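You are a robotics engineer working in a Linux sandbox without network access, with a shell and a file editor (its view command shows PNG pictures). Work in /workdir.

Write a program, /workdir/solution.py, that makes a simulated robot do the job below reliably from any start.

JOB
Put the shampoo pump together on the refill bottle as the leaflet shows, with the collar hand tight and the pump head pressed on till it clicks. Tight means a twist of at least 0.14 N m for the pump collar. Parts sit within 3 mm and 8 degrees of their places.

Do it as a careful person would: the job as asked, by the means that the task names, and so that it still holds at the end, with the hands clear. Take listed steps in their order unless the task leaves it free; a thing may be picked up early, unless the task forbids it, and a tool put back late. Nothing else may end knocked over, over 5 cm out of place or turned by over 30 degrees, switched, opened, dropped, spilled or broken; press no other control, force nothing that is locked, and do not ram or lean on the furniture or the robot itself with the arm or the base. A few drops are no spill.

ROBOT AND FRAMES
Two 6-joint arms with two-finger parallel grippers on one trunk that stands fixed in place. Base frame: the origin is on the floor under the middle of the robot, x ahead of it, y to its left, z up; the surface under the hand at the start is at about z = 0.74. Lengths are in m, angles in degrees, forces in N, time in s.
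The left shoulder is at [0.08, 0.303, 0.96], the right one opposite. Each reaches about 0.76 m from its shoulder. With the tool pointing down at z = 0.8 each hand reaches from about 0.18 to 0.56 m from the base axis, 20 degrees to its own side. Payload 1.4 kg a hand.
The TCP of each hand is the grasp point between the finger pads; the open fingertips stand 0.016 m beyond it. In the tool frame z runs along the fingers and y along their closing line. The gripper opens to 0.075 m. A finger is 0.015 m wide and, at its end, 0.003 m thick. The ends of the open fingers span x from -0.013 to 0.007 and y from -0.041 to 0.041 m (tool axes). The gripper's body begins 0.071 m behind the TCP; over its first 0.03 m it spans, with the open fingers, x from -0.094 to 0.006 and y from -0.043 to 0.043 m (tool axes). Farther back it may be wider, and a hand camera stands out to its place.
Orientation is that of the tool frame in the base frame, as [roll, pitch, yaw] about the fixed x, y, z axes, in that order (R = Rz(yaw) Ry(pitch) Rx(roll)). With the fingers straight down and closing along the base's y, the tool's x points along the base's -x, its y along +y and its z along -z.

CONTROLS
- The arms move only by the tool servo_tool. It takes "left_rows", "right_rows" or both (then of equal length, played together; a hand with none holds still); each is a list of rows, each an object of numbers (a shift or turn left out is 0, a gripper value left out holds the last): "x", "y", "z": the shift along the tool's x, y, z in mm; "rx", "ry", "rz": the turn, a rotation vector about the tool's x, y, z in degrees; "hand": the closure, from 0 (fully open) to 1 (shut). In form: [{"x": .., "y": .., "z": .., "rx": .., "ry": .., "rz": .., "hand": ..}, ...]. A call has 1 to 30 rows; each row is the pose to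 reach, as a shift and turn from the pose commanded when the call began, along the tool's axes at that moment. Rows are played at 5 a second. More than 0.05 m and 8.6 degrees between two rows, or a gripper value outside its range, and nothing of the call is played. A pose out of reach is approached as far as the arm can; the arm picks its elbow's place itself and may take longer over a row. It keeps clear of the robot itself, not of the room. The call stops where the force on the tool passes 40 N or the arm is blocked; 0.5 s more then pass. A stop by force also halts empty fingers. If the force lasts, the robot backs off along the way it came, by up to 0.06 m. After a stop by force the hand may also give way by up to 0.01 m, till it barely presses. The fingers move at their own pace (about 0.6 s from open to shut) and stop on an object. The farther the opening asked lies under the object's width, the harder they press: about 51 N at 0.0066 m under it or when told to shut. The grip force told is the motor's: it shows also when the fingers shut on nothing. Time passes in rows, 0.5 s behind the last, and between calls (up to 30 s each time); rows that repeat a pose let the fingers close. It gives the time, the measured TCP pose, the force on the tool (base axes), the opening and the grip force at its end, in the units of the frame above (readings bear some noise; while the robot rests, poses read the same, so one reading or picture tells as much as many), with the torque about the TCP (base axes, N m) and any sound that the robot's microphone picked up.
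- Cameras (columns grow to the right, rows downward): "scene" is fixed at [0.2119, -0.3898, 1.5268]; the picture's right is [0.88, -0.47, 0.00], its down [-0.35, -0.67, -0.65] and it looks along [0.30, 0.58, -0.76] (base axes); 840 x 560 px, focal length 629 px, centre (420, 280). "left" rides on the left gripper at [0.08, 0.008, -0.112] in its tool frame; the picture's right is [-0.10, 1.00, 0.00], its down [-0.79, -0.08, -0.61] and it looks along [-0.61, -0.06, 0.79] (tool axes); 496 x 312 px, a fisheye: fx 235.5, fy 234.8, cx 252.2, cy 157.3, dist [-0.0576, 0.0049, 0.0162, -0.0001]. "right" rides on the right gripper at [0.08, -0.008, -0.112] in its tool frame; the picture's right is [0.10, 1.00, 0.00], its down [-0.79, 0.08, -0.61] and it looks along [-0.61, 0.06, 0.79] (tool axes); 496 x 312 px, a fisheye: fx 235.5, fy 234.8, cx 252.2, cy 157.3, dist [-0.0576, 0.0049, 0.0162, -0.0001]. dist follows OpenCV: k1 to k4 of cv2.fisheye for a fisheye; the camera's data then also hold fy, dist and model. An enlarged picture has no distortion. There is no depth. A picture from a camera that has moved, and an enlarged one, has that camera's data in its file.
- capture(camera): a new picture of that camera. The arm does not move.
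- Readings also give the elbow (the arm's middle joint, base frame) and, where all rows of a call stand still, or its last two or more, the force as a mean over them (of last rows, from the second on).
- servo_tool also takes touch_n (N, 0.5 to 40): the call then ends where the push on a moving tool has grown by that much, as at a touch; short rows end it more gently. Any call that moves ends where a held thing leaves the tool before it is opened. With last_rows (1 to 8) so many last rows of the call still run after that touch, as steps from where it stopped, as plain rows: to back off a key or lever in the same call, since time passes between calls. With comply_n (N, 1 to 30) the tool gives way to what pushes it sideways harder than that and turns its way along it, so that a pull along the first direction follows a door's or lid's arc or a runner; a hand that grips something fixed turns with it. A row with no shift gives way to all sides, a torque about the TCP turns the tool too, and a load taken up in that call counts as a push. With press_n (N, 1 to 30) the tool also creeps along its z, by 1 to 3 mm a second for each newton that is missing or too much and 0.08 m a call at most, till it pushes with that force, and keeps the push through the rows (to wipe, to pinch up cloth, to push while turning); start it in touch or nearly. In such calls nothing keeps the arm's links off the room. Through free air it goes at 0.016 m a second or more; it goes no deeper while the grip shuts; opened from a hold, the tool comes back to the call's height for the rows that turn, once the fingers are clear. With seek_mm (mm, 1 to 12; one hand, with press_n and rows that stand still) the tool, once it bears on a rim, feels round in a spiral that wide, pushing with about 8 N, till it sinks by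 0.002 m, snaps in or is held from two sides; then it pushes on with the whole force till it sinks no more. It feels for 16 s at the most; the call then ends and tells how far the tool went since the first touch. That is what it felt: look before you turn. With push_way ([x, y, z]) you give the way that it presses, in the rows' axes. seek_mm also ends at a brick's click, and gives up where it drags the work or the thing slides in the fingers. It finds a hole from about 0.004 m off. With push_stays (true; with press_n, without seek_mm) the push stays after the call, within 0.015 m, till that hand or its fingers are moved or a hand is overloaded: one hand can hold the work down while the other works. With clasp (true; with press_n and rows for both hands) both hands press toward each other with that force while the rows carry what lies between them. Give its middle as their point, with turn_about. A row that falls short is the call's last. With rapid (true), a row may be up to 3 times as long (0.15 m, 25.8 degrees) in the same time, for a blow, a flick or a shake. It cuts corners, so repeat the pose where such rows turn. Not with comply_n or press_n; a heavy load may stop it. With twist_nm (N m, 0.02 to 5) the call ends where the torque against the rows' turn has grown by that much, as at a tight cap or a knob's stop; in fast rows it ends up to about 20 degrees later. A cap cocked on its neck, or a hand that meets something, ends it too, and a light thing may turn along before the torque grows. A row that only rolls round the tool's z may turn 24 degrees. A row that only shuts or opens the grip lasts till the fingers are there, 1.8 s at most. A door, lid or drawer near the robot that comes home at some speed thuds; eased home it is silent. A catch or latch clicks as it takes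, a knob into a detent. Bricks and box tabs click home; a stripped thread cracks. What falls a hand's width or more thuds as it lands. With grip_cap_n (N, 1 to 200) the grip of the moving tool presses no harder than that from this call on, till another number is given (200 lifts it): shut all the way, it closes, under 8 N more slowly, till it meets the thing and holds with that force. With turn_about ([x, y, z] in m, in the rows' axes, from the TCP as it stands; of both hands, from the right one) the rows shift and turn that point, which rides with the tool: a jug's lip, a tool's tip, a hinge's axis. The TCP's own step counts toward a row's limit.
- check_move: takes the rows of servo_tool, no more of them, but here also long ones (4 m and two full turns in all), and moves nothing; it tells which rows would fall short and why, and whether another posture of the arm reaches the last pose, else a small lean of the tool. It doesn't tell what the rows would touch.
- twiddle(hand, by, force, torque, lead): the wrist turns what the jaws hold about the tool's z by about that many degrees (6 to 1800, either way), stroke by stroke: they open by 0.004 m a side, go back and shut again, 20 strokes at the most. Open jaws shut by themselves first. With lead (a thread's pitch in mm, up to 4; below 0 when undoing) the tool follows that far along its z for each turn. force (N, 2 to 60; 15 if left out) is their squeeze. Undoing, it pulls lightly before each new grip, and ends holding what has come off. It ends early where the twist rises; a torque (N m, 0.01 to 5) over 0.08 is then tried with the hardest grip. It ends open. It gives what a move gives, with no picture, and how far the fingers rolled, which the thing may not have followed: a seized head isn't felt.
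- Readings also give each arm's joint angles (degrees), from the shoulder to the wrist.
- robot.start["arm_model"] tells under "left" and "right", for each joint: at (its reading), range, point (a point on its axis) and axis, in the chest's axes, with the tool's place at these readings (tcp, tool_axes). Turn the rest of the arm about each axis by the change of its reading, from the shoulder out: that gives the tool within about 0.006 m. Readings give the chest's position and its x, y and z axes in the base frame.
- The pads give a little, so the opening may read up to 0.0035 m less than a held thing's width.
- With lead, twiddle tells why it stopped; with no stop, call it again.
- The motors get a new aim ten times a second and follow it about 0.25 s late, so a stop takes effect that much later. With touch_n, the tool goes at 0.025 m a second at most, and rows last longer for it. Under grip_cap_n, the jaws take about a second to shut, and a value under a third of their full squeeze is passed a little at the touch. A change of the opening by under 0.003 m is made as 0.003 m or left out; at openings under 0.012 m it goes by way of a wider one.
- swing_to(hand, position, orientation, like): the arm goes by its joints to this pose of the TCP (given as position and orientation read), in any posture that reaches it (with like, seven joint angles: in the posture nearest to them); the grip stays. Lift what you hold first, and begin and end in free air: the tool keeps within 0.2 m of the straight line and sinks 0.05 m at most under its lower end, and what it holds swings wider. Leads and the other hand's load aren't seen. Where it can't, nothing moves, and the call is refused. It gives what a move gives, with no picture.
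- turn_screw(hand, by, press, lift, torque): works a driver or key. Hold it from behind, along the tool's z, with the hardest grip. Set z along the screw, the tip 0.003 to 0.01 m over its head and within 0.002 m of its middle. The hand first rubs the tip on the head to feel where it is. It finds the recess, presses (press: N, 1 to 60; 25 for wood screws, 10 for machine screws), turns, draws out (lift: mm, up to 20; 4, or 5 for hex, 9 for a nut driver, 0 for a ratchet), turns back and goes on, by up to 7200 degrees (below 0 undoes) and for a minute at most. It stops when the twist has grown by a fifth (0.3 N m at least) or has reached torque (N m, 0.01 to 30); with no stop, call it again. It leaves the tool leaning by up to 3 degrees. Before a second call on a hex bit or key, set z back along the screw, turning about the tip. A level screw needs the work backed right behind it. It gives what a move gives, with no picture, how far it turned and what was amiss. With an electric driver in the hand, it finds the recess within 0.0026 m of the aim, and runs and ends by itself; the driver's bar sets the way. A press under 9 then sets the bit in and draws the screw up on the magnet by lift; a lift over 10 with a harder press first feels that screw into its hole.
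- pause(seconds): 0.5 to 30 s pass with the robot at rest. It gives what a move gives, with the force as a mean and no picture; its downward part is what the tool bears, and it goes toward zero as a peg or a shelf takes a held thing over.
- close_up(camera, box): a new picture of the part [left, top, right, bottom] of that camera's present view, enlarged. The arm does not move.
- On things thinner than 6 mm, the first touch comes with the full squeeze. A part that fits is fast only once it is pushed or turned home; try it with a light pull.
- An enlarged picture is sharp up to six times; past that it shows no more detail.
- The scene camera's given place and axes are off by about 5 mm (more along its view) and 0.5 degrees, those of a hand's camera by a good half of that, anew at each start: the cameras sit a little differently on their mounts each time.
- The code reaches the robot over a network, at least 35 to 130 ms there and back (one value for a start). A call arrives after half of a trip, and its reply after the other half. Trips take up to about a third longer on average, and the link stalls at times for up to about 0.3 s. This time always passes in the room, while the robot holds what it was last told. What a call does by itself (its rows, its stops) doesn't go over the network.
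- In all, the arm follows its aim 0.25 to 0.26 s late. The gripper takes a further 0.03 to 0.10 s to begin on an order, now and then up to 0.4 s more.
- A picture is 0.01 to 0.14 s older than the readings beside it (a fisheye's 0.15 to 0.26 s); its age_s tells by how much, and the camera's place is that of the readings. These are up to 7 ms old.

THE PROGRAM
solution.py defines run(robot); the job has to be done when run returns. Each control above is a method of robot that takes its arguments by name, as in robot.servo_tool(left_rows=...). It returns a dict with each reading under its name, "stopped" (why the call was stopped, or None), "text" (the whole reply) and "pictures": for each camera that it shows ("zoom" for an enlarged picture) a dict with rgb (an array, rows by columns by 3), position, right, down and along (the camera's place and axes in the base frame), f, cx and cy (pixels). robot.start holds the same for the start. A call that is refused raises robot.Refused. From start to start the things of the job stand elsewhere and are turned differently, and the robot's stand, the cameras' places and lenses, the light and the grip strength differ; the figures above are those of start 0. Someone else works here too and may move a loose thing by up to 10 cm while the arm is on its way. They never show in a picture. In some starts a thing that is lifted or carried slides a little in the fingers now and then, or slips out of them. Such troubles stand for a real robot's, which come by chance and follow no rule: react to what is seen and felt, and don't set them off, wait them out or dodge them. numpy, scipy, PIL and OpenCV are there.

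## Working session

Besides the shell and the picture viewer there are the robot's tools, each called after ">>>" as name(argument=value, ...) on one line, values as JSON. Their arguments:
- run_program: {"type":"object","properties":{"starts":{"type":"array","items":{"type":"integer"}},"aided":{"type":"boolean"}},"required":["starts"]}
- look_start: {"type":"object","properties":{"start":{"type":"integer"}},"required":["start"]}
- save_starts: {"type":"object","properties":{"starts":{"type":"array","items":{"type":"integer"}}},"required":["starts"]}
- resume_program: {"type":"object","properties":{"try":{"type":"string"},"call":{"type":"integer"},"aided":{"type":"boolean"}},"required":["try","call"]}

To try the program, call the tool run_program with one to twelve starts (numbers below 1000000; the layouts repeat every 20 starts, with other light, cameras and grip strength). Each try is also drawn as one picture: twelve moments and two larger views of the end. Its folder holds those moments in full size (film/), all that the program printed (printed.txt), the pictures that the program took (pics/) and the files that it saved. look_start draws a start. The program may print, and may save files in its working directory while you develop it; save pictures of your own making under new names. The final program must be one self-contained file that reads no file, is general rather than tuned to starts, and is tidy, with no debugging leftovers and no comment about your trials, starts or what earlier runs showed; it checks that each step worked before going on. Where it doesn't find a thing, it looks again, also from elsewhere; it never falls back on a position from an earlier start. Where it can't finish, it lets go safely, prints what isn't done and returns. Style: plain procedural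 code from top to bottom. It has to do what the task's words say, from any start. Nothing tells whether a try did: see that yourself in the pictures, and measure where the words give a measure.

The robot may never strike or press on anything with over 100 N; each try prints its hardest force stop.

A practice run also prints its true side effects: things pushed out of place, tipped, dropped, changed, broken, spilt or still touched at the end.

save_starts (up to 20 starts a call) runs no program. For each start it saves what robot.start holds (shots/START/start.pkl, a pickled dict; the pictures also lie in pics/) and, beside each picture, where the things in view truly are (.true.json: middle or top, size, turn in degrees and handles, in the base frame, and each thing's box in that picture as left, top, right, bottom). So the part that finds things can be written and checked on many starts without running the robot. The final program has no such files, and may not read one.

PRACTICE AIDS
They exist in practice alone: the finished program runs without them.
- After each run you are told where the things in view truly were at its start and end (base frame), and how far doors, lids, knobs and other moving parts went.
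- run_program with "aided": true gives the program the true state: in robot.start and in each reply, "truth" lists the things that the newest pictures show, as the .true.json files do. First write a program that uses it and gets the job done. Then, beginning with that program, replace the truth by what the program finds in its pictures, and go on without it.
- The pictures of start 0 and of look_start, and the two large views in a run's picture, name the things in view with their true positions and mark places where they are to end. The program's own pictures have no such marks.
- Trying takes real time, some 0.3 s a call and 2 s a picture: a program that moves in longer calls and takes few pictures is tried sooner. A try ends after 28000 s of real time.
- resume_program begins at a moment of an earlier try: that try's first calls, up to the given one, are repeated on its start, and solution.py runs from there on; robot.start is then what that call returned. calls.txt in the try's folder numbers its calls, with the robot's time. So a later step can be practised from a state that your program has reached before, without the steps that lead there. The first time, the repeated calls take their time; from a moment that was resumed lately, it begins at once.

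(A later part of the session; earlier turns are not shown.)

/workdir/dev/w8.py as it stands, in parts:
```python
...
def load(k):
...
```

>>> run_program(starts=[60,62,65,66,69,73,76,79,67,63,61,70], aided=true)

```text
start 60: the program ran to its end; ended at 1077 s after 623 calls; force stops 0; side effects: none; picture: runs/017_start60/film.png
truly, at the start (base frame, m): refill bottle middle [0.518, 0.146, 0.801], turned -103.0 degrees; neck seal middle [0.496, 0.26, 0.753], turned 87.0 degrees; pump barrel middle [0.58, 0.337, 0.759], turned -163.0 degrees; valve ball middle [0.468, 0.438, 0.746], turned -165.0 degrees; pump spring middle [0.511, 0.335, 0.763], turned 21.0 degrees; piston middle [0.471, -0.007, 0.773], turned -134.0 degrees; pump collar middle [0.505, -0.138, 0.766], turned 87.0 degrees; pump head middle [0.441, -0.161, 0.752], turned -112.0 degrees; valve board middle [0.515, 0.32, 0.78], turned -90.0 degrees
truly, at the end (base frame, m): refill bottle middle [0.376, -0.011, 0.801], turned -102.0 degrees; neck seal middle [0.376, -0.011, 0.861], turned 112.0 degrees; pump barrel middle [0.376, -0.011, 0.813], turned 108.0 degrees; piston middle [0.376, -0.011, 0.89], turned -52.0 degrees; pump collar middle [0.376, -0.011, 0.866], turned -14.0 degrees; pump head middle [0.372, -0.026, 0.917], turned -103.0 degrees; valve board middle [0.515, 0.32, 0.78], turned -90.0 degrees; plunger board middle [0.523, -0.073, 0.748], turned -103.0 degrees
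The pump is assembled.

start 62: the program ran to its end; ended at 1189 s after 639 calls; force stops 0; side effects: none; picture: runs/017_start62/film.png
truly, at the start (base frame, m): refill bottle middle [0.51, 0.134, 0.801], turned -100.0 degrees; neck seal middle [0.563, 0.378, 0.753], turned -23.0 degrees; pump barrel middle [0.474, 0.208, 0.751], turned 80.0 degrees; valve ball middle [0.429, 0.33, 0.746], turned -141.0 degrees; pump spring middle [0.515, 0.364, 0.763], turned -13.0 degrees; piston middle [0.437, -0.017, 0.773], turned -1.0 degrees; pump collar middle [0.594, -0.086, 0.764], turned -118.0 degrees; pump head middle [0.463, -0.119, 0.76], turned 115.0 degrees
truly, at the end (base frame, m): refill bottle middle [0.377, 0.008, 0.801], turned -101.0 degrees; pump barrel middle [0.378, 0.008, 0.813], turned -119.0 degrees; valve ball middle [0.379, 0.008, 0.827], turned 140.0 degrees; piston middle [0.378, 0.008, 0.89], turned 2.0 degrees; pump collar middle [0.377, 0.008, 0.866], turned -162.0 degrees; pump head middle [0.375, -0.007, 0.918], turned -101.0 degrees; valve board middle [0.515, 0.32, 0.78], turned -90.0 degrees; plunger board middle [0.51, -0.07, 0.748], turned -89.0 degrees
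The pump is assembled.

start 65: the program ran to its end; ended at 1423 s after 857 calls; force stops 0; side effects: none; picture: runs/017_start65/film.png
truly, at the start (base frame, m): refill bottle middle [0.541, 0.098, 0.801], turned -77.0 degrees; neck seal middle [0.443, 0.235, 0.753], turned -134.0 degrees; pump barrel middle [0.539, 0.262, 0.759], turned -89.0 degrees; valve ball middle [0.457, 0.4, 0.746], turned 128.0 degrees; pump spring middle [0.586, 0.356, 0.763], turned 53.0 degrees; piston middle [0.451, -0.04, 0.773], turned 3.0 degrees; pump collar middle [0.529, -0.19, 0.766], turned -126.0 degrees; pump head middle [0.523, -0.059, 0.76], turned 118.0 degrees; plunger board middle [0.509, -0.121, 0.748], turned -99.0 degrees; valve board middle [0.518, 0.283, 0.78], turned -90.0 degrees
truly, at the end (base frame, m): refill bottle middle [0.385, -0.002, 0.801], turned -77.0 degrees; pump spring middle [0.386, -0.001, 0.85], turned 60.0 degrees; piston middle [0.386, -0.002, 0.89], turned 55.0 degrees; pump collar middle [0.385, -0.002, 0.866], turned -145.0 degrees; pump head middle [0.389, -0.018, 0.916], turned -77.0 degrees; valve board middle [0.518, 0.283, 0.78], turned -90.0 degrees; plunger board middle [0.509, -0.121, 0.748], turned -99.0 degrees
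The pump is assembled.

start 66: the program ran to its end; ended at 938 s after 545 calls; force stops 0; side effects: none; picture: runs/017_start66/film.png
truly, at the start (base frame, m): refill bottle middle [0.5, 0.042, 0.801], turned -106.0 degrees; neck seal middle [0.556, 0.18, 0.753], turned 109.0 degrees; pump barrel middle [0.566, 0.26, 0.759], turned -58.0 degrees; valve ball middle [0.46, 0.387, 0.746], turned -179.0 degrees; pump spring middle [0.567, 0.311, 0.763], turned -113.0 degrees; piston middle [0.567, -0.247, 0.765], turned 162.0 degrees; pump collar middle [0.427, -0.122, 0.763], turned -6.0 degrees; pump head middle [0.582, -0.082, 0.76], turned -14.0 degrees; valve board middle [0.552, 0.233, 0.78], turned -83.0 degrees; plunger board middle [0.515, -0.155, 0.748], turned -90.0 degrees
truly, at the end (base frame, m): refill bottle middle [0.388, 0.006, 0.801], turned -106.0 degrees; neck seal middle [0.387, 0.006, 0.861], turned 104.0 degrees; pump barrel middle [0.388, 0.006, 0.813], turned 124.0 degrees; valve ball middle [0.389, 0.006, 0.827], turned 48.0 degrees; piston middle [0.388, 0.006, 0.89], turned 175.0 degrees; pump collar middle [0.388, 0.006, 0.866], turned 108.0 degrees; pump head middle [0.384, -0.009, 0.917], turned -107.0 degrees; plunger board middle [0.515, -0.155, 0.748], turned -90.0 degrees; valve board middle [0.552, 0.233, 0.78], turned -83.0 degrees
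The pump is assembled.

start 69: the program ran to its end; ended at 1604 s after 870 calls; force stops 0; side effects: none; picture: runs/017_start69/film.png
truly, at the start (base frame, m): refill bottle middle [0.527, -0.042, 0.801], turned -100.0 degrees; neck seal middle [0.537, 0.243, 0.753], turned -133.0 degrees; pump barrel middle [0.495, 0.106, 0.759], turned -152.0 degrees; pump spring middle [0.594, 0.258, 0.763], turned -109.0 degrees; piston middle [0.473, -0.282, 0.773], turned -152.0 degrees; pump collar middle [0.571, -0.272, 0.764], turned 81.0 degrees; pump head middle [0.452, -0.131, 0.76], turned 158.0 degrees; plunger board middle [0.501, -0.199, 0.748], turned -82.0 degrees
truly, at the end (base frame, m): refill bottle middle [0.398, 0.001, 0.801], turned -104.0 degrees; neck seal middle [0.398, 0.001, 0.861], turned -15.0 degrees; pump barrel middle [0.398, 0.001, 0.813], turned 119.0 degrees; valve ball middle [0.397, 0.001, 0.827], turned 122.0 degrees; pump spring middle [0.397, 0.0, 0.85], turned -61.0 degrees; piston middle [0.397, 0.0, 0.89], turned -66.0 degrees; pump collar middle [0.398, 0.001, 0.866], turned 105.0 degrees; pump head middle [0.397, -0.019, 0.916], turned -92.0 degrees; valve board middle [0.537, 0.18, 0.78], turned -84.0 degrees; pen pot middle [0.85, 0.48, 0.789], turned -70.0 degrees; plunger board middle [0.501, -0.199, 0.748], turned -82.0 degrees
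(int).tolist())
  File "solution.py", line 2421, in call
    if DEV['time']>LIMIT['time']: raise Abort('too long')
                                  ^^^^^^^^^^^^^^^^^^^^^^^
<run_path>.Abort: too long

start 73: the program ran to its end; ended at 935 s after 556 calls; force stops 0; side effects: none; picture: runs/017_start73/film.png
truly, at the start (base frame, m): refill bottle middle [0.516, 0.012, 0.801], turned -75.0 degrees; neck seal middle [0.562, 0.268, 0.745], turned -91.0 degrees; pump barrel middle [0.541, 0.055, 0.751], turned 99.0 degrees; valve ball middle [0.5, 0.173, 0.754], turned 147.0 degrees; pump spring middle [0.465, 0.141, 0.763], turned -58.0 degrees; piston middle [0.465, -0.294, 0.773], turned -48.0 degrees; pump collar middle [0.596, -0.194, 0.763], turned -72.0 degrees; pump head middle [0.477, -0.182, 0.76], turned -51.0 degrees; plunger board middle [0.505, -0.236, 0.748], turned -96.0 degrees; valve board middle [0.514, 0.157, 0.78], turned -96.0 degrees
truly, at the end (base frame, m): refill bottle middle [0.396, 0.005, 0.801], turned -75.0 degrees; neck seal middle [0.396, 0.004, 0.861], turned -168.0 degrees; pump barrel middle [0.396, 0.004, 0.813], turned -78.0 degrees; valve ball middle [0.396, 0.005, 0.827], turned -109.0 degrees; pump spring middle [0.397, 0.005, 0.85], turned 71.0 degrees; piston middle [0.396, 0.005, 0.89], turned -48.0 degrees; pump collar middle [0.396, 0.005, 0.866], turned -77.0 degrees; pump head middle [0.4, -0.011, 0.917], turned -75.0 degrees; plunger board middle [0.505, -0.236, 0.748], turned -96.0 degrees; valve board middle [0.514, 0.157, 0.78], turned -96.0 degrees
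The pump is assembled.

start 76: the program ran to its end; ended at 918 s after 571 calls; force stops 0; side effects: none; picture: runs/017_start76/film.png
truly, at the start (base frame, m): refill bottle middle [0.533, 0.034, 0.801], turned -83.0 degrees; neck seal middle [0.426, 0.203, 0.745], turned -90.0 degrees; pump barrel middle [0.564, 0.291, 0.759], turned -38.0 degrees; valve ball middle [0.495, 0.334, 0.746], turned 122.0 degrees; pump spring middle [0.494, 0.139, 0.763], turned -104.0 degrees; piston middle [0.451, -0.23, 0.773], turned 40.0 degrees; pump collar middle [0.548, -0.249, 0.763], turned -14.0 degrees; pump head middle [0.479, -0.098, 0.76], turned -102.0 degrees; valve board middle [0.528, 0.207, 0.78], turned -86.0 degrees; plunger board middle [0.515, -0.155, 0.748], turned -90.0 degrees
truly, at the end (base frame, m): refill bottle middle [0.398, 0.007, 0.801], turned -85.0 degrees; neck seal middle [0.398, 0.007, 0.861], turned -82.0 degrees; pump barrel middle [0.398, 0.007, 0.813], turned -50.0 degrees; pump spring middle [0.398, 0.008, 0.85], turned -49.0 degrees; piston middle [0.398, 0.007, 0.89], turned -5.0 degrees; pump collar middle [0.398, 0.007, 0.866], turned -47.0 degrees; pump head middle [0.399, -0.009, 0.917], turned -86.0 degrees; valve board middle [0.528, 0.207, 0.78], turned -86.0 degrees; plunger board middle [0.515, -0.155, 0.748], turned -90.0 degrees
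The pump is assembled.

start 79: the program ran to its end; ended at 942 s after 542 calls; force stops 0; side effects: none; picture: runs/017_start79/film.png
truly, at the start (base frame, m): refill bottle middle [0.515, 0.089, 0.801], turned -54.0 degrees; neck seal middle [0.457, 0.205, 0.753], turned 33.0 degrees; pump barrel middle [0.542, 0.344, 0.76], turned -126.0 degrees; valve ball middle [0.443, 0.431, 0.746], turned 125.0 degrees; pump spring middle [0.576, 0.214, 0.763], turned -150.0 degrees; piston middle [0.578, -0.094, 0.773], turned -69.0 degrees; pump collar middle [0.48, -0.202, 0.763], turned 155.0 degrees; pump head middle [0.461, -0.05, 0.76], turned -125.0 degrees; valve board middle [0.526, 0.27, 0.78], turned -92.0 degrees; plunger board middle [0.516, -0.11, 0.748], turned -92.0 degrees
truly, at the end (base frame, m): refill bottle middle [0.391, -0.002, 0.801], turned -60.0 degrees; neck seal middle [0.392, -0.002, 0.861], turned -32.0 degrees; pump spring middle [0.392, -0.002, 0.85], turned 176.0 degrees; piston middle [0.392, -0.002, 0.89], turned -64.0 degrees; pump collar middle [0.391, -0.002, 0.866], turned 123.0 degrees; pump head middle [0.4, -0.016, 0.917], turned -60.0 degrees; valve board middle [0.526, 0.27, 0.78], turned -92.0 degrees; plunger board middle [0.516, -0.11, 0.748], turned -92.0 degrees
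The pump is assembled.

start 67: the program ran to its end; ended at 1030 s after 576 calls; force stops 0; side effects: none; picture: runs/017_start67/film.png
truly, at the start (base frame, m): refill bottle middle [0.501, 0.165, 0.801], turned -109.0 degrees; neck seal middle [0.429, 0.286, 0.75], turned 168.0 degrees; pump barrel middle [0.536, 0.4, 0.76], turned 75.0 degrees; valve ball middle [0.367, 0.339, 0.746], turned -40.0 degrees; pump spring middle [0.605, 0.318, 0.749], turned -78.0 degrees; piston middle [0.453, -0.094, 0.773], turned -104.0 degrees; pump collar middle [0.511, -0.112, 0.766], turned 111.0 degrees; pump head middle [0.591, 0.004, 0.76], turned 161.0 degrees; valve board middle [0.512, 0.313, 0.78], turned -87.0 degrees
truly, at the end (base frame, m): refill bottle middle [0.38, -0.002, 0.801], turned -109.0 degrees; neck seal middle [0.38, -0.001, 0.861], turned 158.0 degrees; pump barrel middle [0.38, -0.001, 0.813], turned -133.0 degrees; valve ball middle [0.38, -0.001, 0.827], turned 180.0 degrees; piston middle [0.38, -0.001, 0.89], turned -118.0 degrees; pump collar middle [0.38, -0.002, 0.866], turned 27.0 degrees; pump head middle [0.375, -0.016, 0.917], turned -108.0 degrees; valve board middle [0.511, 0.313, 0.78], turned -87.0 degrees; plunger board middle [0.523, -0.044, 0.748], turned -94.0 degrees
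The pump is assembled.

start 63: the program ran to its end; ended at 992 s after 546 calls; force stops 0; side effects: none; picture: runs/017_start63/film.png
truly, at the start (base frame, m): refill bottle middle [0.508, 0.17, 0.801], turned -77.0 degrees; neck seal middle [0.443, 0.34, 0.753], turned -94.0 degrees; pump barrel middle [0.59, 0.421, 0.755], turned 64.0 degrees; valve ball middle [0.482, 0.495, 0.746], turned 47.0 degrees; pump spring middle [0.542, 0.472, 0.749], turned -1.0 degrees; piston middle [0.57, -0.026, 0.773], turned 110.0 degrees; pump collar middle [0.491, -0.059, 0.766], turned -10.0 degrees; pump head middle [0.459, 0.044, 0.76], turned -26.0 degrees; valve board middle [0.515, 0.37, 0.78], turned -90.0 degrees; plunger board middle [0.515, -0.005, 0.748], turned -90.0 degrees
truly, at the end (base frame, m): refill bottle middle [0.371, 0.004, 0.801], turned -75.0 degrees; neck seal middle [0.371, 0.004, 0.861], turned 166.0 degrees; pump barrel middle [0.372, 0.004, 0.813], turned 80.0 degrees; piston middle [0.372, 0.004, 0.89], turned 92.0 degrees; pump collar middle [0.371, 0.004, 0.866], turned -76.0 degrees; pump head middle [0.377, -0.012, 0.917], turned -70.0 degrees; valve board middle [0.515, 0.37, 0.78], turned -90.0 degrees; plunger board middle [0.515, -0.005, 0.748], turned -90.0 degrees
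The pump is assembled.

start 61: the program ran to its end; ended at 1014 s after 639 calls; force stops 0; side effects: none; picture: runs/017_start61/film.png
truly, at the start (base frame, m): refill bottle middle [0.527, -0.008, 0.801], turned -68.0 degrees; neck seal middle [0.577, 0.255, 0.75], turned 115.0 degrees; pump barrel middle [0.447, 0.221, 0.761], turned -29.0 degrees; valve ball middle [0.463, 0.32, 0.746], turned -110.0 degrees; pump spring middle [0.508, 0.236, 0.763], turned -7.0 degrees; piston middle [0.568, -0.323, 0.748], turned -176.0 degrees; pump collar middle [0.568, -0.221, 0.766], turned 81.0 degrees; pump head middle [0.528, -0.148, 0.76], turned -36.0 degrees; plunger board middle [0.525, -0.202, 0.748], turned -94.0 degrees
truly, at the end (base frame, m): refill bottle middle [0.378, 0.002, 0.801], turned -67.0 degrees; neck seal middle [0.378, 0.002, 0.862], turned 77.0 degrees; pump barrel middle [0.378, 0.002, 0.814], turned -116.0 degrees; pump spring middle [0.379, 0.003, 0.85], turned 64.0 degrees; piston middle [0.379, 0.002, 0.89], turned -137.0 degrees; pump collar middle [0.378, 0.002, 0.866], turned 92.0 degrees; pump head middle [0.385, -0.012, 0.917], turned -68.0 degrees; plunger board middle [0.525, -0.202, 0.748], turned -94.0 degrees; valve board middle [0.513, 0.159, 0.78], turned -85.0 degrees
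The pump is assembled.

start 70: the program ran to its end; ended at 905 s after 546 calls; force stops 0; side effects: none; picture: runs/017_start70/film.png
truly, at the start (base frame, m): refill bottle middle [0.506, 0.051, 0.801], turned -58.0 degrees; neck seal middle [0.581, 0.336, 0.753], turned 35.0 degrees; pump barrel middle [0.511, 0.236, 0.763], turned -120.0 degrees; valve ball middle [0.369, 0.294, 0.746], turned -178.0 degrees; pump spring middle [0.509, 0.333, 0.763], turned 11.0 degrees; piston middle [0.558, -0.118, 0.773], turned 128.0 degrees; pump collar middle [0.539, -0.191, 0.764], turned 74.0 degrees; pump head middle [0.437, -0.062, 0.76], turned -134.0 degrees
truly, at the end (base frame, m): refill bottle middle [0.388, 0.011, 0.801], turned -54.0 degrees; pump barrel middle [0.389, 0.012, 0.813], turned 123.0 degrees; valve ball middle [0.389, 0.012, 0.827], turned 25.0 degrees; piston middle [0.388, 0.011, 0.89], turned 137.0 degrees; pump collar middle [0.388, 0.011, 0.866], turned 25.0 degrees; pump head middle [0.398, -0.002, 0.918], turned -55.0 degrees; valve board middle [0.515, 0.27, 0.78], turned -90.0 degrees; plunger board middle [0.51, -0.099, 0.748], turned -96.0 degrees
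The pump is assembled.
```

```bash
cd /workdir && for s in 60 62 65 66 69 73 76 79 67 63 61 70; do echo "== $s: $(grep -E "CHECKPOINT" runs/017_start$s/log.txt | awk '{printf "%s ",$2}') $(grep real runs/017_start$s/log.txt)"; grep -E "PROBLEM|REFUSED|again|heard: (thud|crack)|stopped in" runs/017_start$s/log.txt | grep -v twist | cut -c1-170; done
```

```text
== 60: 54s 114s 149s 205s 289s 339s 386s 456s 781s 1054s  623 1077s real 7636.21 cpu 245.26
483 758s    SAID servo_tool stopped in row 8 (right hand): the torque grew by the amount asked; the commanded pose is now the measured one
484 758s stroke stopped in row 8 (right hand): the torque grew by  [0.05, 0.10, -0.09] [0.50, -0.40, -0.30] -65.45
491 767s    SAID servo_tool stopped in row 3 (right hand): the torque grew by the amount asked; the commanded pose is now the measured one
492 768s stroke stopped in row 3 (right hand): the torque grew by  [0.04, 0.03, -0.08] [-4.30, -1.50, -1.30] -31.32
565 916s PROBLEM the head does not sit right
599 1030s again 17.17 [right, <[ 3.8 -2.2 26.6] z[-0.3   0.17 -0.94] y-30>, 28, 44.00]
== 62: 58s 117s 168s 287s 353s 395s 442s 595s 873s 1171s  639 1189s real 7647.84 cpu 244.63
131 198s    SAID servo_tool stopped in row 7 (left hand): the held thing left the tool; the commanded pose is now the measured one
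132 199s PROBLEM the barrel is not in the hand
276 456s PROBLEM the collar is not where it was
484 845s    SAID servo_tool stopped in row 12 (right hand): the torque grew by the amount asked; the commanded pose is now the measured one
485 846s stroke stopped in row 12 (right hand): the torque grew by [-0.02, -0.03, -0.02] [0.60, -1.00, 0.60] -66.46
492 858s    SAID servo_tool stopped in row 8 (right hand): the torque grew by the amount asked; the commanded pose is now the measured one
493 858s stroke stopped in row 8 (right hand): the torque grew by  [0.07, -0.05, -0.23] [-4.50, -2.60, -3.00] -37.96
533 959s    SAID servo_tool stopped in row 10 (right hand): the held thing left the tool; the commanded pose is now the measured one
534 960s PROBLEM the right arm did not get through
== 65: 60s 120s 169s 233s 321s 416s 468s 535s 840s 1379s  857 1423s real 10405.15 cpu 372.50
492 816s    SAID servo_tool stopped in row 7 (right hand): the torque grew by the amount asked; the commanded pose is now the measured one
493 816s stroke stopped in row 7 (right hand): the torque grew by  [-0.09, 0.05, -0.25] [-4.20, -1.30, -3.00] -43.84
500 825s    SAID servo_tool stopped in row 3 (right hand): the torque grew by the amount asked; the commanded pose is now the measured one
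501 826s stroke stopped in row 3 (right hand): the torque grew by  [-0.03, 0.06, -0.15] [-1.30, -0.60, 0.40] -24.62
650 1093s PROBLEM the head does not go in
788 1268s PROBLEM the head does not go in
== 66: 55s 115s 154s 214s 314s 403s 464s 564s 796s 912s  545 938s real 6697.80 cpu 233.49
454 771s    SAID servo_tool stopped in row 10 (right hand): the torque grew by the amount asked; the commanded pose is now the measured one
455 772s stroke stopped in row 10 (right hand): the torque grew by [-0.08, 0.14, -0.32] [-4.60, -2.60, -1.20] -42.42
462 781s    SAID servo_tool stopped in row 3 (right hand): the torque grew by the amount asked; the commanded pose is now the measured one
463 782s stroke stopped in row 3 (right hand): the torque grew by  [0.08, 0.02, -0.08] [-4.50, -3.70, -0.20] -4.07
== 69: 54s 113s 176s 244s 316s 444s 493s 570s 826s  871 1604s real 9407.33 cpu 459.21
539 804s    SAID servo_tool stopped in row 3 (right hand): the torque grew by the amount asked; the commanded pose is now the measured one
540 804s stroke stopped in row 3 (right hand): the torque grew by  [-0.07, 0.06, -0.28] [-3.10, -2.40, -0.30] -13.92
547 812s    SAID servo_tool stopped in row 3 (right hand): the torque grew by the amount asked; the commanded pose is now the measured one
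548 812s stroke stopped in row 3 (right hand): the torque grew by  [-0.10, 0.05, -0.20] [-5.20, -2.30, -1.00] -13.42
638 1007s PROBLEM the right hand was stopped short
640 1008s REFUSED swing_to it found no way there; nothing moved
643 1019s PROBLEM the right arm did not get through
769 1357s PROBLEM the head is nowhere to be seen
    hand = take_again(robot) if (again := "head" in built) else set_on(robot, "head")
== 73: 53s 120s 163s 221s 297s 345s 390s 487s 786s 917s  556 935s real 7617.61 cpu 200.49
446 762s    SAID servo_tool stopped in row 6 (left hand): the torque grew by the amount asked; the commanded pose is now the measured one
447 763s stroke stopped in row 6 (left hand): the torque grew by t [0.03, -0.03, -0.19] [3.40, -2.30, 1.70] 51.85
454 772s    SAID servo_tool stopped in row 6 (left hand): the torque grew by the amount asked; the commanded pose is now the measured one
455 773s stroke stopped in row 6 (left hand): the torque grew by t [-0.16, -0.04, -0.19] [3.20, -2.20, 3.30] 51.21
== 76: 52s 114s 165s 224s 283s 344s 405s 544s 792s 898s  571 918s real 6709.33 cpu 211.09
298 419s PROBLEM the collar is not where it was
484 769s    SAID servo_tool stopped in row 9 (right hand): the torque grew by the amount asked; the commanded pose is now the measured one
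485 769s stroke stopped in row 9 (right hand): the torque grew by  [-0.13, 0.08, -0.18] [-3.60, -1.70, 0.30] -37.57
492 778s    SAID servo_tool stopped in row 3 (right hand): the torque grew by the amount asked; the commanded pose is now the measured one
493 779s stroke stopped in row 3 (right hand): the torque grew by  [0.04, 0.01, -0.13] [-2.30, -1.50, 0.70] -4.31
== 79: 58s 118s 156s 230s 332s 385s 429s 489s 788s 896s  542 942s real 6968.88 cpu 224.82
456 763s    SAID servo_tool stopped in row 9 (right hand): the torque grew by the amount asked; the commanded pose is now the measured one
457 764s stroke stopped in row 9 (right hand): the torque grew by  [-0.12, 0.15, -0.20] [-0.90, -0.30, 0.60] -57.95
464 773s    SAID servo_tool stopped in row 3 (right hand): the torque grew by the amount asked; the commanded pose is now the measured one
465 774s stroke stopped in row 3 (right hand): the torque grew by  [-0.16, 0.11, -0.22] [-4.20, -2.70, 0.20] -24.06
== 67: 58s 120s 166s 276s 336s 489s 535s 597s 904s 1007s  576 1030s real 7861.18 cpu 213.40
498 880s    SAID servo_tool stopped in row 8 (right hand): the torque grew by the amount asked; the commanded pose is now the measured one
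499 881s stroke stopped in row 8 (right hand): the torque grew by  [-0.05, 0.09, -0.17] [-4.10, -2.20, 0.20] -57.79
506 890s    SAID servo_tool stopped in row 3 (right hand): the torque grew by the amount asked; the commanded pose is now the measured one
507 891s stroke stopped in row 3 (right hand): the torque grew by  [-0.10, 0.09, -0.14] [-3.90, -0.80, -1.70] -21.78
== 63: 60s 121s 166s 278s 362s 434s 486s 559s 872s 974s  546 992s real 7268.66 cpu 196.58
470 844s    SAID servo_tool stopped in row 9 (right hand): the torque grew by the amount asked; the commanded pose is now the measured one
471 845s stroke stopped in row 9 (right hand): the torque grew by  [-0.01, 0.05, -0.07] [-0.70, -0.40, -0.10] -62.56
478 856s    SAID servo_tool stopped in row 5 (right hand): the torque grew by the amount asked; the commanded pose is now the measured one
479 857s stroke stopped in row 5 (right hand): the torque grew by  [-0.04, 0.06, -0.10] [-2.70, -2.50, -0.60] -36.25
== 61: 58s 118s 155s 214s 286s 418s 472s 541s 907s 998s  639 1014s real 8126.83 cpu 194.77
564 883s    SAID servo_tool stopped in row 8 (left hand): the torque grew by the amount asked; the commanded pose is now the measured one
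565 884s stroke stopped in row 8 (left hand): the torque grew by t [-0.10, -0.01, -0.20] [3.90, -1.40, 2.00] 40.31
572 892s    SAID servo_tool stopped in row 3 (left hand): the torque grew by the amount asked; the commanded pose is now the measured one
573 893s stroke stopped in row 3 (left hand): the torque grew by t [-0.07, -0.15, -0.23] [3.20, -2.80, 1.00] 67.98
== 70: 52s 154s 203s 268s 333s 409s 457s 520s 758s 864s  546 905s real 6802.10 cpu 215.23
92 106s    SAID servo_tool stopped in row 7 (left hand): the held thing left the tool; the commanded pose is now the measured one
93 107s PROBLEM the bottle could not be carried
464 735s    SAID servo_tool stopped in row 9 (right hand): the torque grew by the amount asked; the commanded pose is now the measured one
465 736s stroke stopped in row 9 (right hand): the torque grew by  [-0.05, 0.06, -0.20] [-3.70, -1.70, -3.10] -36.40
472 744s    SAID servo_tool stopped in row 3 (right hand): the torque grew by the amount asked; the commanded pose is now the measured one
473 745s stroke stopped in row 3 (right hand): the torque grew by  [-0.07, 0.05, -0.16] [-3.60, -2.30, -0.70] -5.53
```

```bash
cd /workdir && awk '$1>=560' runs/017_start69/log.txt | grep -vE "creep|stops so far: [0-9]+$|compare" | sed -E 's/ +/ /g' | cut -c1-190 | head -100
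```

```text
571 861s label 255.00 1.9601691 144.58
571 861s TRUTH bottle [398. 0. 801.] tilt 0 yaw -104.00 z [ 0. 122.] age 0 err [-1.29 1.91 3.27] tilt 0.00 
572 868s grasp head 16.30 [right, <[ 2.6 -0.7 27.2] z[-0.17 0.04 -0.98] y-15>, 28, 44.00] None []
575 874s refit head 0.65 [ 1.27 1.75 -0.29 2.97 0.29 0.6 ]
577 876s refit head 0.60 [ 0.12 -0.86 0.09 2.18 -0.38 -0.17]
578 877s at grasp [-0.88 -1.13 -1.31 0.01 0.14 -0.28]
579 880s gripped 27.50 25.10
582 892s watch True 15 [ 10.45 -2.62 125.05 20.84 36.02 -43.1 ] 0.63
584 892s miss [ 1.77 -0.33] over 19.54 tilt 3.48
587 895s miss [-0.45 -0.16] over 8.01 tilt 0.36
590 908s lowered to <[ -1. 1.9 175.1] z[ 0.01 -0.01 1. ] y1> off [1.63 1.02] [-3.80, -3.60, 1.00]
590 908s TRUTH head [395. -15. 927.] tilt 9 yaw -103.00 z [171. 203.] age 0 
590 908s TRUTH bottle [398. 0. 801.] tilt 0 yaw -104.00 z [ 0. 122.] age 0 err [-1.11 1.55 1.92] tilt 0.00 
593 921s miss [-1.56 -0.98] over 5.34 tilt 0.35
597 935s miss [0.45 0. ] over 5.80 tilt 0.30
600 949s lowered to <[ -1.6 1.6 175.2] z[ 0. -0.01 1. ] y0> off [1.07 0.99] [-0.20, 0.30, 2.50]
600 949s TRUTH head [395. -14. 927.] tilt 9 yaw -103.00 z [171. 203.] age 0 
600 949s TRUTH bottle [398. 0. 801.] tilt 0 yaw -104.00 z [ 0. 122.] age 0 err [-0.6 1.35 2.63] tilt 0.00 
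603 962s miss [ 0.35 -0.36] over 4.64 tilt 0.92
606 973s lowered to <[ -2.9 2.6 175.5] z[ 0.08 -0.1 0.99] y1> off [2.47 2. ] [-0.40, -0.20, 2.80]
606 973s TRUTH head [396. -14. 927.] tilt 8 yaw -103.00 z [171. 202.] age 0 
606 973s TRUTH bottle [398. 0. 801.] tilt 0 yaw -104.00 z [ 0. 122.] age 0 err [-0.84 1.67 2.14] tilt 0.00 
609 977s miss [-4.18 -2.43] over 5.62 tilt 8.23
612 980s miss [ 1.74 -0.93] over 8.93 tilt 0.54
618 985s miss [-0.38 -0.67] over 8.70 tilt 0.50
621 988s lowered to <[ -1.3 0.2 173.5] z[-0.01 -0.01 1. ] y-0> off [0.27 0.24] [-4.80, -3.50, -0.60]
621 988s TRUTH head [393. -14. 926.] tilt 1 yaw -106.00 z [174. 198.] age 0 
621 988s TRUTH bottle [398. 0. 801.] tilt 0 yaw -104.00 z [ 0. 122.] age 0 err [0.88 1.08 2.38] tilt 0.00 
623 991s press 6.00 169.11 [-1.90, -1.00, 7.20] 27.20 
624 992s press 8.55 168.15 [3.10, 2.90, 13.70] 27.20 
625 994s press 11.09 167.25 [-4.00, -2.90, 10.00] 27.20 
626 995s press 13.64 166.25 [3.30, 0.70, 17.10] 27.20 
627 996s press 16.18 164.97 [0.50, -0.10, 18.30] 27.20 
628 997s press 18.73 164.39 [0.50, -0.10, 19.30] 27.20 
629 998s press 21.27 161.83 [0.20, -0.10, 23.00] 27.20 
630 1000s press 23.82 161.05 [-1.00, -1.50, 24.30] 27.20 
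631 1001s SAID servo_tool heard: snap
631 1001s press 26.36 157.26 [-1.60, -1.40, 25.60] 27.20 snap
634 1002s straighten [-0.23 -3.42 36.02] -0.94 <[ 2.5 0.7 167. ] z[0. 0. 1.] y-1>
634 1002s TRUTH head [393. -17. 919.] tilt 1 yaw -107.00 z [167. 192.] age 0 
634 1002s TRUTH piston [399. 0. 892.] tilt 5 yaw -81.00 z [126. 178.] age 0 err [-0.37 2.65 1.52] tilt 2.22 
634 1002s TRUTH bottle [398. 1. 801.] tilt 0 yaw -104.00 z [ 0. 122.] age 0 err [0.18 2.08 3.54] tilt 0.00 
638 1007s PROBLEM the right hand was stopped short
640 1008s REFUSED swing_to it found no way there; nothing moved
643 1019s off right [ 44.92 55.81 20.99 80.26 89.94 -17.01] [ 5. 9. 105. 80. 90. 0.]
643 1019s PROBLEM the right arm did not get through
652 1037s candidate bottle <[384.2 -4.6 737. ] z[0. 0. 1.] y67> 0.17 <[383.3 -2.9 742. ] z[0.01 0. 1. ] y67> 0.82
652 1037s found bottle <[383.3 -2.9 742. ] z[0.01 0. 1. ] y67> 0.82
652 1037s TRUTH bottle [398. 1. 801.] tilt 0 yaw -104.00 z [ 0. 122.] age 0 err [-0.33 -1.82 2.02] tilt 0.00 
665 1072s label 256.00 1.8704381 -105.00
665 1072s TRUTH bottle [398. 1. 801.] tilt 0 yaw -104.00 z [ 0. 122.] age 0 err [-0.33 -1.82 2.02] tilt 0.00 
666 1072s inspect head 0.61 <[-11.7 8.8 169.9] z[-0.02 -0.05 1. ] y2>
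666 1072s inspect head 0.59 <[-19. 13. 173.4] z[ 0.12 -0.13 0.98] y-14>
666 1072s inspect head 0.61 <[-21.4 15.9 173.7] z[-0.08 -0.12 0.99] y16>
666 1072s inspect head 0.47 <[-18.3 8.8 170. ] z[0.16 0.01 0.99] y-24>
666 1072s inspect head 0.58 <[-16.7 12.3 171.9] z[-0.08 -0.09 0.99] y13>
672 1102s inspect head 0.30 <[-17. -1.5 161.5] z[-0.06 -0.08 0.99] y11>
672 1102s inspect head 0.27 <[-18.4 -1.9 160.5] z[ 0.02 -0.01 1. ] y-2>
672 1102s inspect head 0.32 <[ -5.5 9.3 162.2] z[ 0.02 -0.04 1. ] y11>
672 1102s inspect head 0.23 <[-19.2 -2. 160.6] z[ 0.04 -0.01 1. ] y-28>
672 1102s inspect head 0.27 <[-18.3 -1.9 160.7] z[ 0.02 -0.04 1. ] y36>
672 1102s TRUTH head [394. -16. 917.] tilt 1 yaw -100.00 z [165. 190.] age 0 err [14.15 9.2 7.18] tilt 3.37 
672 1102s TRUTH piston [397. 0. 890.] tilt 1 yaw -75.00 z [125. 175.] age 0 err [ 3.26 -1.62 1.91] tilt 1.58 
672 1102s TRUTH bottle [398. 1. 801.] tilt 0 yaw -104.00 z [ 0. 122.] age 0 err [ 2.65 -1.93 1.91] tilt 0.00 
678 1141s candidate head <[346.5 35.4 737.1] z[0. 0. 1.] y15> 0.12 <[345.9 35.4 737.2] z[0.01 0. 1. ] y12> 0.02
678 1141s candidate head <[346.9 3. 737.6] z[0. 0. 1.] y101> 0.11 <[348.2 4. 737.9] z[0.02 0.03 1. ] y103> 0
678 1141s candidate head <[342.7 24.9 794. ] z[ 0.53 0.83 -0.13] y162> 0.13 <[342.7 24.9 794. ] z[ 0.53 0.83 -0.13] y162> 0
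678 1141s candidate head <[359.6 -57. 793.3] z[-0.99 0.17 0.01] y-101> 0.13 <[359.4 -56.8 793.5] z[-0.99 0.16 0. ] y-100> 0.02
678 1141s candidate head <[366.4 35.7 761.6] z[-0.05 -0.02 -1. ] y169> 0.11 <[366.4 35.7 761.6] z[-0.05 -0.02 -1. ] y169> 0
678 1141s candidate head <[341.9 37.8 764.7] z[ 0.32 -0.26 -0.91] y-108> 0.11 <[342.5 40.5 764.9] z[ 0.33 -0.24 -0.91] y-106> 0.13
678 1141s found head <[342.5 40.5 764.9] z[ 0.33 -0.24 -0.91] y-106> 0.13
684 1153s candidate head <[ 392. -144.6 741.6] z[0.13 0.38 0.91] y-130> 0.14 <[ 392.1 -148.4 743.7] z[-0. 0.42 0.91] y-132> 0.08
684 1153s candidate head <[ 395.4 -142.3 739.3] z[-0.02 0.22 0.98] y111> 0.12 <[ 394.3 -143.6 738. ] z[0. 0.15 0.99] y109> 0.06
684 1153s candidate head <[ 400.2 -154.4 754.2] z[-0.59 0.79 -0.15] y-164> 0.14 <[ 399.4 -161.8 754.8] z[-0.48 0.86 -0.17] y-170> 0.11
684 1153s candidate head <[ 387.6 -147.1 748.6] z[0.72 0.67 0.17] y-58> 0.14 <[ 385.5 -147.8 750.8] z[0.71 0.69 0.13] y-53> 0.08
684 1153s candidate head <[ 399.8 -140.3 761. ] z[-0. -0. -1.] y-170> 0.13 <[ 401. -142.1 759. ] z[-0.09 0.02 -1. ] y-173> 0.11
684 1153s candidate head <[ 396.8 -139.6 762. ] z[-0.08 -0.05 -1. ] y64> 0.13 <[ 398.1 -139.7 761.8] z[-0.1 -0.06 -0.99] y65> 0.06
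684 1153s found head <[ 399.4 -161.8 754.8] z[-0.48 0.86 -0.17] y-170> 0.11
691 1173s candidate head <[489.7 120. 737. ] z[0. 0. 1.] y14> 0.11 <[492.5 119.1 737.3] z[ 0.04 -0.01 1. ] y16> 0
691 1173s candidate head <[ 266. -138.4 748.2] z[0. 0. 1.] y159> 0.10 <[ 266. -138.4 748.2] z[0. 0. 1.] y159> 0
691 1173s candidate head <[504.5 121.3 763.3] z[-0.99 -0.11 -0.07] y111> 0.10 <[504.8 121.4 763.1] z[-0.99 -0.1 -0.05] y107> 0
691 1173s candidate head <[479.1 116.7 795. ] z[ 0.95 0.29 -0.1 ] y128> 0.10 <[478.1 116.5 794.7] z[ 0.96 0.29 -0.07] y121> 0.09
691 1173s candidate head <[486.9 120.6 761.4] z[-0.01 -0.04 -1. ] y12> 0.10 <[490. 120. 760.1] z[ 0.06 -0.04 -1. ] y14> 0
691 1173s candidate head <[488. 120.1 761.6] z[ 0.05 -0.02 -1. ] y160> 0.10 <[489.9 119. 762.1] z[ 0.09 -0.02 -1. ] y159> 0.16
691 1173s found head <[489.9 119. 762.1] z[ 0.09 -0.02 -1. ] y159> 0.16
697 1188s candidate head <[180.5 221.2 740.4] z[-0.17 -0.28 0.95] y29> 0.13 <[178.4 221.5 741.4] z[-0.13 -0.27 0.95] y28> 0.05
697 1188s candidate head <[181. 201.5 737.2] z[-0.02 -0.01 1. ] y109> 0.13 <[178.7 200.7 738.1] z[-0.04 0.03 1. ] y104> 0.05
697 1188s candidate head <[191.8 225. 748.5] z[-0.75 -0.64 0.17] y114> 0.15 <[191.4 224.8 748.6] z[-0.77 -0.62 0.18] y112> 0.06
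697 1188s candidate head <[170.6 222.5 751.2] z[ 0.97 -0.25 0.01] y-105> 0.14 <[170. 222.3 751.7] z[ 0.98 -0.18 0.02] y-100> 0.10
697 1188s candidate head <[181.1 217.6 761.4] z[ 0.03 0.03 -1. ] y-104> 0.14 <[180.8 217.1 761.5] z[ 0.06 0.04 -1. ] y-103> 0.05
697 1188s candidate head <[181.4 216.1 761.9] z[-0.08 -0.01 -1. ] y13> 0.13 <[181.2 215.6 761.7] z[-0.08 -0.01 -1. ] y13> 0.03
697 1188s found head <[170. 222.3 751.7] z[ 0.98 -0.18 0.02] y-100> 0.10
704 1204s candidate head <[ 371.1 -158.5 795.6] z[-0.35 0.93 -0.11] y-20> 0.15 <[ 369.5 -158.8 796.5] z[-0.2 0.96 -0.18] y-30> 0.07
704 1204s candidate head <[ 378. -148. 797.4] z[-0.98 0.13 -0.17] y24> 0.14 <[ 376.4 -149. 797.9] z[-0.97 0.2 -0.14] y35> 0.07
704 1204s found head <[ 369.5 -158.8 796.5] z[-0.2 0.96 -0.18] y-30> 0.07
711 1220s candidate head <[656.8 58.3 737.7] z[-0.02 -0.03 1. ] y-57> 0.10 <[658.5 59.5 738.8] z[-0.02 -0.08 1. ] y-60> 0.12
711 1220s candidate head <[656.8 184.4 737. ] z[0. 0. 1.] y-28> 0.09 <[657. 184.8 737.2] z[ 0.01 -0.01 1. ] y-28> 0.05
711 1220s candidate head <[646. 167.8 794.2] z[ 0.96 0.29 -0.01] y-74> 0.12 <[647.5 165.6 795.2] z[ 0.96 0.27 -0.02] y-78> 0
711 1220s candidate head <[671.1 152.4 796.2] z[-0.78 0.6 -0.17] y-18> 0.11 <[671. 152.3 796.2] z[-0.78 0.6 -0.18] y-17> 0.03
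711 1220s candidate head <[648.6 215.7 762.3] z[ 0.01 -0.12 -0.99] y149> 0.10 <[648.6 215.8 762.3] z[ 0.01 -0.13 -0.99] y150> 0.02
```

```bash
cd /workdir && awk '$1>=618 && $1<=668' runs/017_start69/log.txt | grep -E "compare|stop|off|PROB" | sed -E 's/ +/ /g' | cut -c1-260; cat > dev/dy.py <<'EOF'
import pickle,sys,numpy as np
np.set_printoptions(precision=1,suppress=True,linewidth=200)
run,s,a,b,h=sys.argv[1:6]
for c,n,cmd,r in pickle.load(open(f'/workdir/runs/{int(run):03d}_start{s}/dyn.pkl','rb')):
    if int(a)<=c<=int(b): print(c,n,'q',np.delete(r[h+'_joint angles'],2),'cmd',cmd[h],'p',np.array(r[h+'_position'])*1e3,'w%.1f'%(r[h+'_grip_width']*1e3),'F',r[h+'_force'],str(r['stopped'])[:40] if r['stopped'] else '')
EOF
python3 dev/dy.py 17 69 618 646 right
```

```text
618 985s compare head {bottle: 0.80, piston: 0.83, head: 0.72} [ 0.16 0.95 0.58 -0.06 0.08 0. ] [ 0.31 0.72 -0.14 0.11 -0.03 -0. ] [ 0.05 0.11 -0.22 0.09 0.08 0.36] cam [0.08 3.08 1.26]
621 988s compare head {bottle: 0.82, piston: 0.96, head: 0.71} [-0.16 -1.1 -0.48 -0.07 0.12 0. ] [-0.83 0.08 0.01 -0.26 0.16 0. ] [-0.14 -0.35 0.3 -0.43 0.16 -0.16] cam [0.2 2.16 0.98]
621 988s lowered to <[ -1.3 0.2 173.5] z[-0.01 -0.01 1. ] y-0> off [0.27 0.24] [-4.80, -3.50, -0.60]
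634 1002s compare head {bottle: 0.80, piston: 0.95, head: 0.66} [-1.25 1.81 1.16 -0.09 0.26 0. ] [ 0.85 0.88 -0.27 0.44 -2.67 -0. ] [-0.06 0. 0.26 0.7 0.16 -1. ] cam [-1.18 3.38 1.86]
638 1007s PROBLEM the right hand was stopped short
643 1019s off right [ 44.92 55.81 20.99 80.26 89.94 -17.01] [ 5. 9. 105. 80. 90. 0.]
643 1019s PROBLEM the right arm did not get through
666 1072s compare head {bottle: 0.84, piston: 0.55, head: 0.61} [ 2.77 1.08 1.66 -0.04 0.05 -0. ] [-0.29 0.14 -0. 0.96 0.86 0. ] [-1.37 -5.29 4.23 -2.37 0.68 2.55] cam
666 1072s compare head {bottle: 0.87, piston: 0.56, head: 0.59} [ 0.23 0.14 -0.04 -0.01 0.01 -0. ] [-0.21 0.02 0.37 0.31 0.31 0. ] [ 1.86 -0.22 6.08 4.79 -5.56 -1.36] cam
666 1072s compare head {bottle: 0.87, piston: 0.57, head: 0.61} [-0.01 0. -0.01 -0. 0.01 0. ] [-0.16 -0.04 0.38 0.1 0.13 0. ] [ 4.96 1.23 6.39 -6.9 -2.12 4.5 ] cam
666 1072s compare head {bottle: 0.87, piston: 0.57, head: 0.47} [-0.03 0. 0.02 -0. 0.01 0. ] [-0.13 -0.06 0.38 0.01 0.05 0. ] [-2.73 -0.01 2.7 8.79 1.67 2.37] cam
666 1072s compare head {bottle: 0.87, piston: 0.56, head: 0.58} [ 0.02 -0.07 0.03 -0.01 0.01 0. ] [-0.06 -0.11 0.37 0.01 0.05 0. ] [ 0.39 -2.51 4.61 -5.05 -1.43 -10.85] cam
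619 servo_tool q [ 43.6  49.3  41.4  80.5  87.1 -17.3] cmd [ 43.4  50.2  41.9  80.1  86.9 -17.3] p [397.1  14.7 944.7] w27.4 F [-4.8, -3.5, -0.6] 
622 servo_tool q [ 43.6  49.5  41.   80.8  87.1 -17.3] cmd [ 43.4  50.2  41.9  80.1  86.9 -17.3] p [397.3  14.8 944.7] w27.2 F [-3.1, -3.4, -0.4] 
623 servo_tool q [ 43.3  48.7  43.6  79.3  86.6 -17.8] cmd [ 43.1  51.1  45.4  78.5  86.1 -18.3] p [396.4  12.9 940.1] w27.2 F [-1.9, -1.0, 7.2] 
624 servo_tool q [ 43.6  48.7  43.7  79.2  86.4 -17.9] cmd [ 43.7  51.8  46.2  78.3  86.1 -18.3] p [395.   14.2 939.1] w27.2 F [3.1, 2.9, 13.7] 
625 servo_tool q [ 43.3  48.   45.3  78.2  86.4 -18. ] cmd [ 43.1  52.6  47.   78.   86.  -18.3] p [395.6  12.  938.2] w27.2 F [-4.0, -2.9, 10.0] 
626 servo_tool q [ 43.5  47.9  45.6  78.   86.3 -17.9] cmd [ 43.7  53.4  47.7  77.8  86.  -17.5] p [394.1  13.6 937.2] w27.2 F [3.3, 0.7, 17.1] 
627 servo_tool q [ 43.3  48.4  45.2  78.5  86.4 -18.1] cmd [ 43.1  54.2  48.5  78.5  86.3 -18.2] p [394.9  11.8 935.8] w27.2 F [0.5, -0.1, 18.3] 
628 servo_tool q [ 43.5  48.4  45.3  78.3  86.3 -17.8] cmd [ 43.6  55.1  49.2  77.4  85.9 -17.5] p [393.8  13.3 935.2] w27.2 F [0.5, -0.1, 19.3] 
629 servo_tool q [ 43.2  48.2  46.3  77.9  86.1 -18.1] cmd [ 43.1  55.9  49.8  77.4  85.8 -18.4] p [394.3  10.7 932.5] w27.2 F [0.2, -0.1, 23.0] 
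630 servo_tool q [ 43.5  48.4  46.2  78.   86.4 -17.9] cmd [ 43.7  56.8  50.3  77.3  86.6 -17.6] p [392.6  11.9 931.7] w27.2 F [-1.0, -1.5, 24.3] 
631 servo_tool q [ 43.3  49.2  45.6  78.4  86.2 -17.9] cmd [ 43.1  57.6  50.8  77.3  85.7 -18.2] p [394.1  10.8 927.7] w27.2 F [-1.6, -1.4, 25.6] 
632 servo_tool q [ 43.5  48.4  44.3  78.7  86.9 -17.9] cmd [ 43.7  47.2  45.5  77.6  87.1 -18. ] p [396.1  12.9 939. ] w27.2 F [2.1, 1.8, 0.0] 
635 servo_tool q [ 44.9  55.1  31.7  82.3  89.6 -16.9] cmd [ 45.1  56.6  30.1  88.1  90.  -17. ] p [410.   31.8 940.7] w27.2 F [-3.4, -3.2, -1.6] 
636 servo_tool q [ 44.9  55.3  31.4  82.4  89.7 -16.9] cmd [ 45.1  56.6  30.1  88.1  90.  -17. ] p [410.3  31.9 940.8] w49.1 F [-0.8, -0.1, -0.6] 
637 pause q [ 44.9  55.3  31.4  82.4  89.7 -16.9] cmd [ 45.1  56.6  30.1  88.1  90.  -17. ] p [410.2  31.9 940.7] w49.1 F [-0.9, -0.8, -1.0] 
638 servo_tool q [ 44.9  57.6  25.8  80.6  89.8 -16.9] cmd [ 45.   57.3  26.8  85.4  90.  -17. ] p [426.4  47.6 946.1] w49.1 F [-4.3, -4.5, -3.0] 
639 swing_to q [ 44.9  57.7  25.2  80.6  89.8 -16.9] cmd [ 45.   57.3  26.8  85.4  90.  -17. ] p [427.7  48.9 948.7] w49.1 F [-2.4, -3.2, -3.7] 
641 servo_tool q [ 44.9  57.7  25.1  80.6  89.8 -16.9] cmd [ 44.9  57.5  25.6  80.3  89.8 -16.8] p [427.7  49.2 948.7] w49.1 F [-3.3, -3.1, -2.0] 
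642 servo_tool q [ 44.9  57.7  25.1  80.6  89.8 -16.9] cmd [ 44.9  57.5  25.6  80.3  89.8 -16.8] p [427.6  49.4 948.8] w49.1 F [-2.8, -2.5, -1.2] 
643 servo_tool q [ 44.9  56.   20.7  80.4  90.  -17. ] cmd [  4.7   8.3 105.3  79.5  90.4   0.4] p [435.9  56.9 985. ] w49.1 F [2.6, 2.8, -0.9] 
644 swing_to q [ 44.9  55.8  21.3  80.5  90.  -17. ] cmd [  4.7   8.3 105.3  79.5  90.4   0.4] p [434.7  55.4 983.6] w49.1 F [1.2, 1.3, -2.0] 
645 swing_to q [ 44.7  55.9  19.7  79.3  90.1 -17. ] cmd [ 44.9  55.6  21.6  80.4  89.9 -17. ] p [442.1  59.8 992.3] w49.1 F [-3.5, -2.5, -0.9] 
646 servo_tool q [  4.6   9.4 104.7  80.7  89.7  -0.5] cmd [  4.7   8.3 105.3  80.5  89.6   0.4] p [ 266.9 -282.8  954.1] w49.1 F [2.0, 0.4, 0.6] 
```

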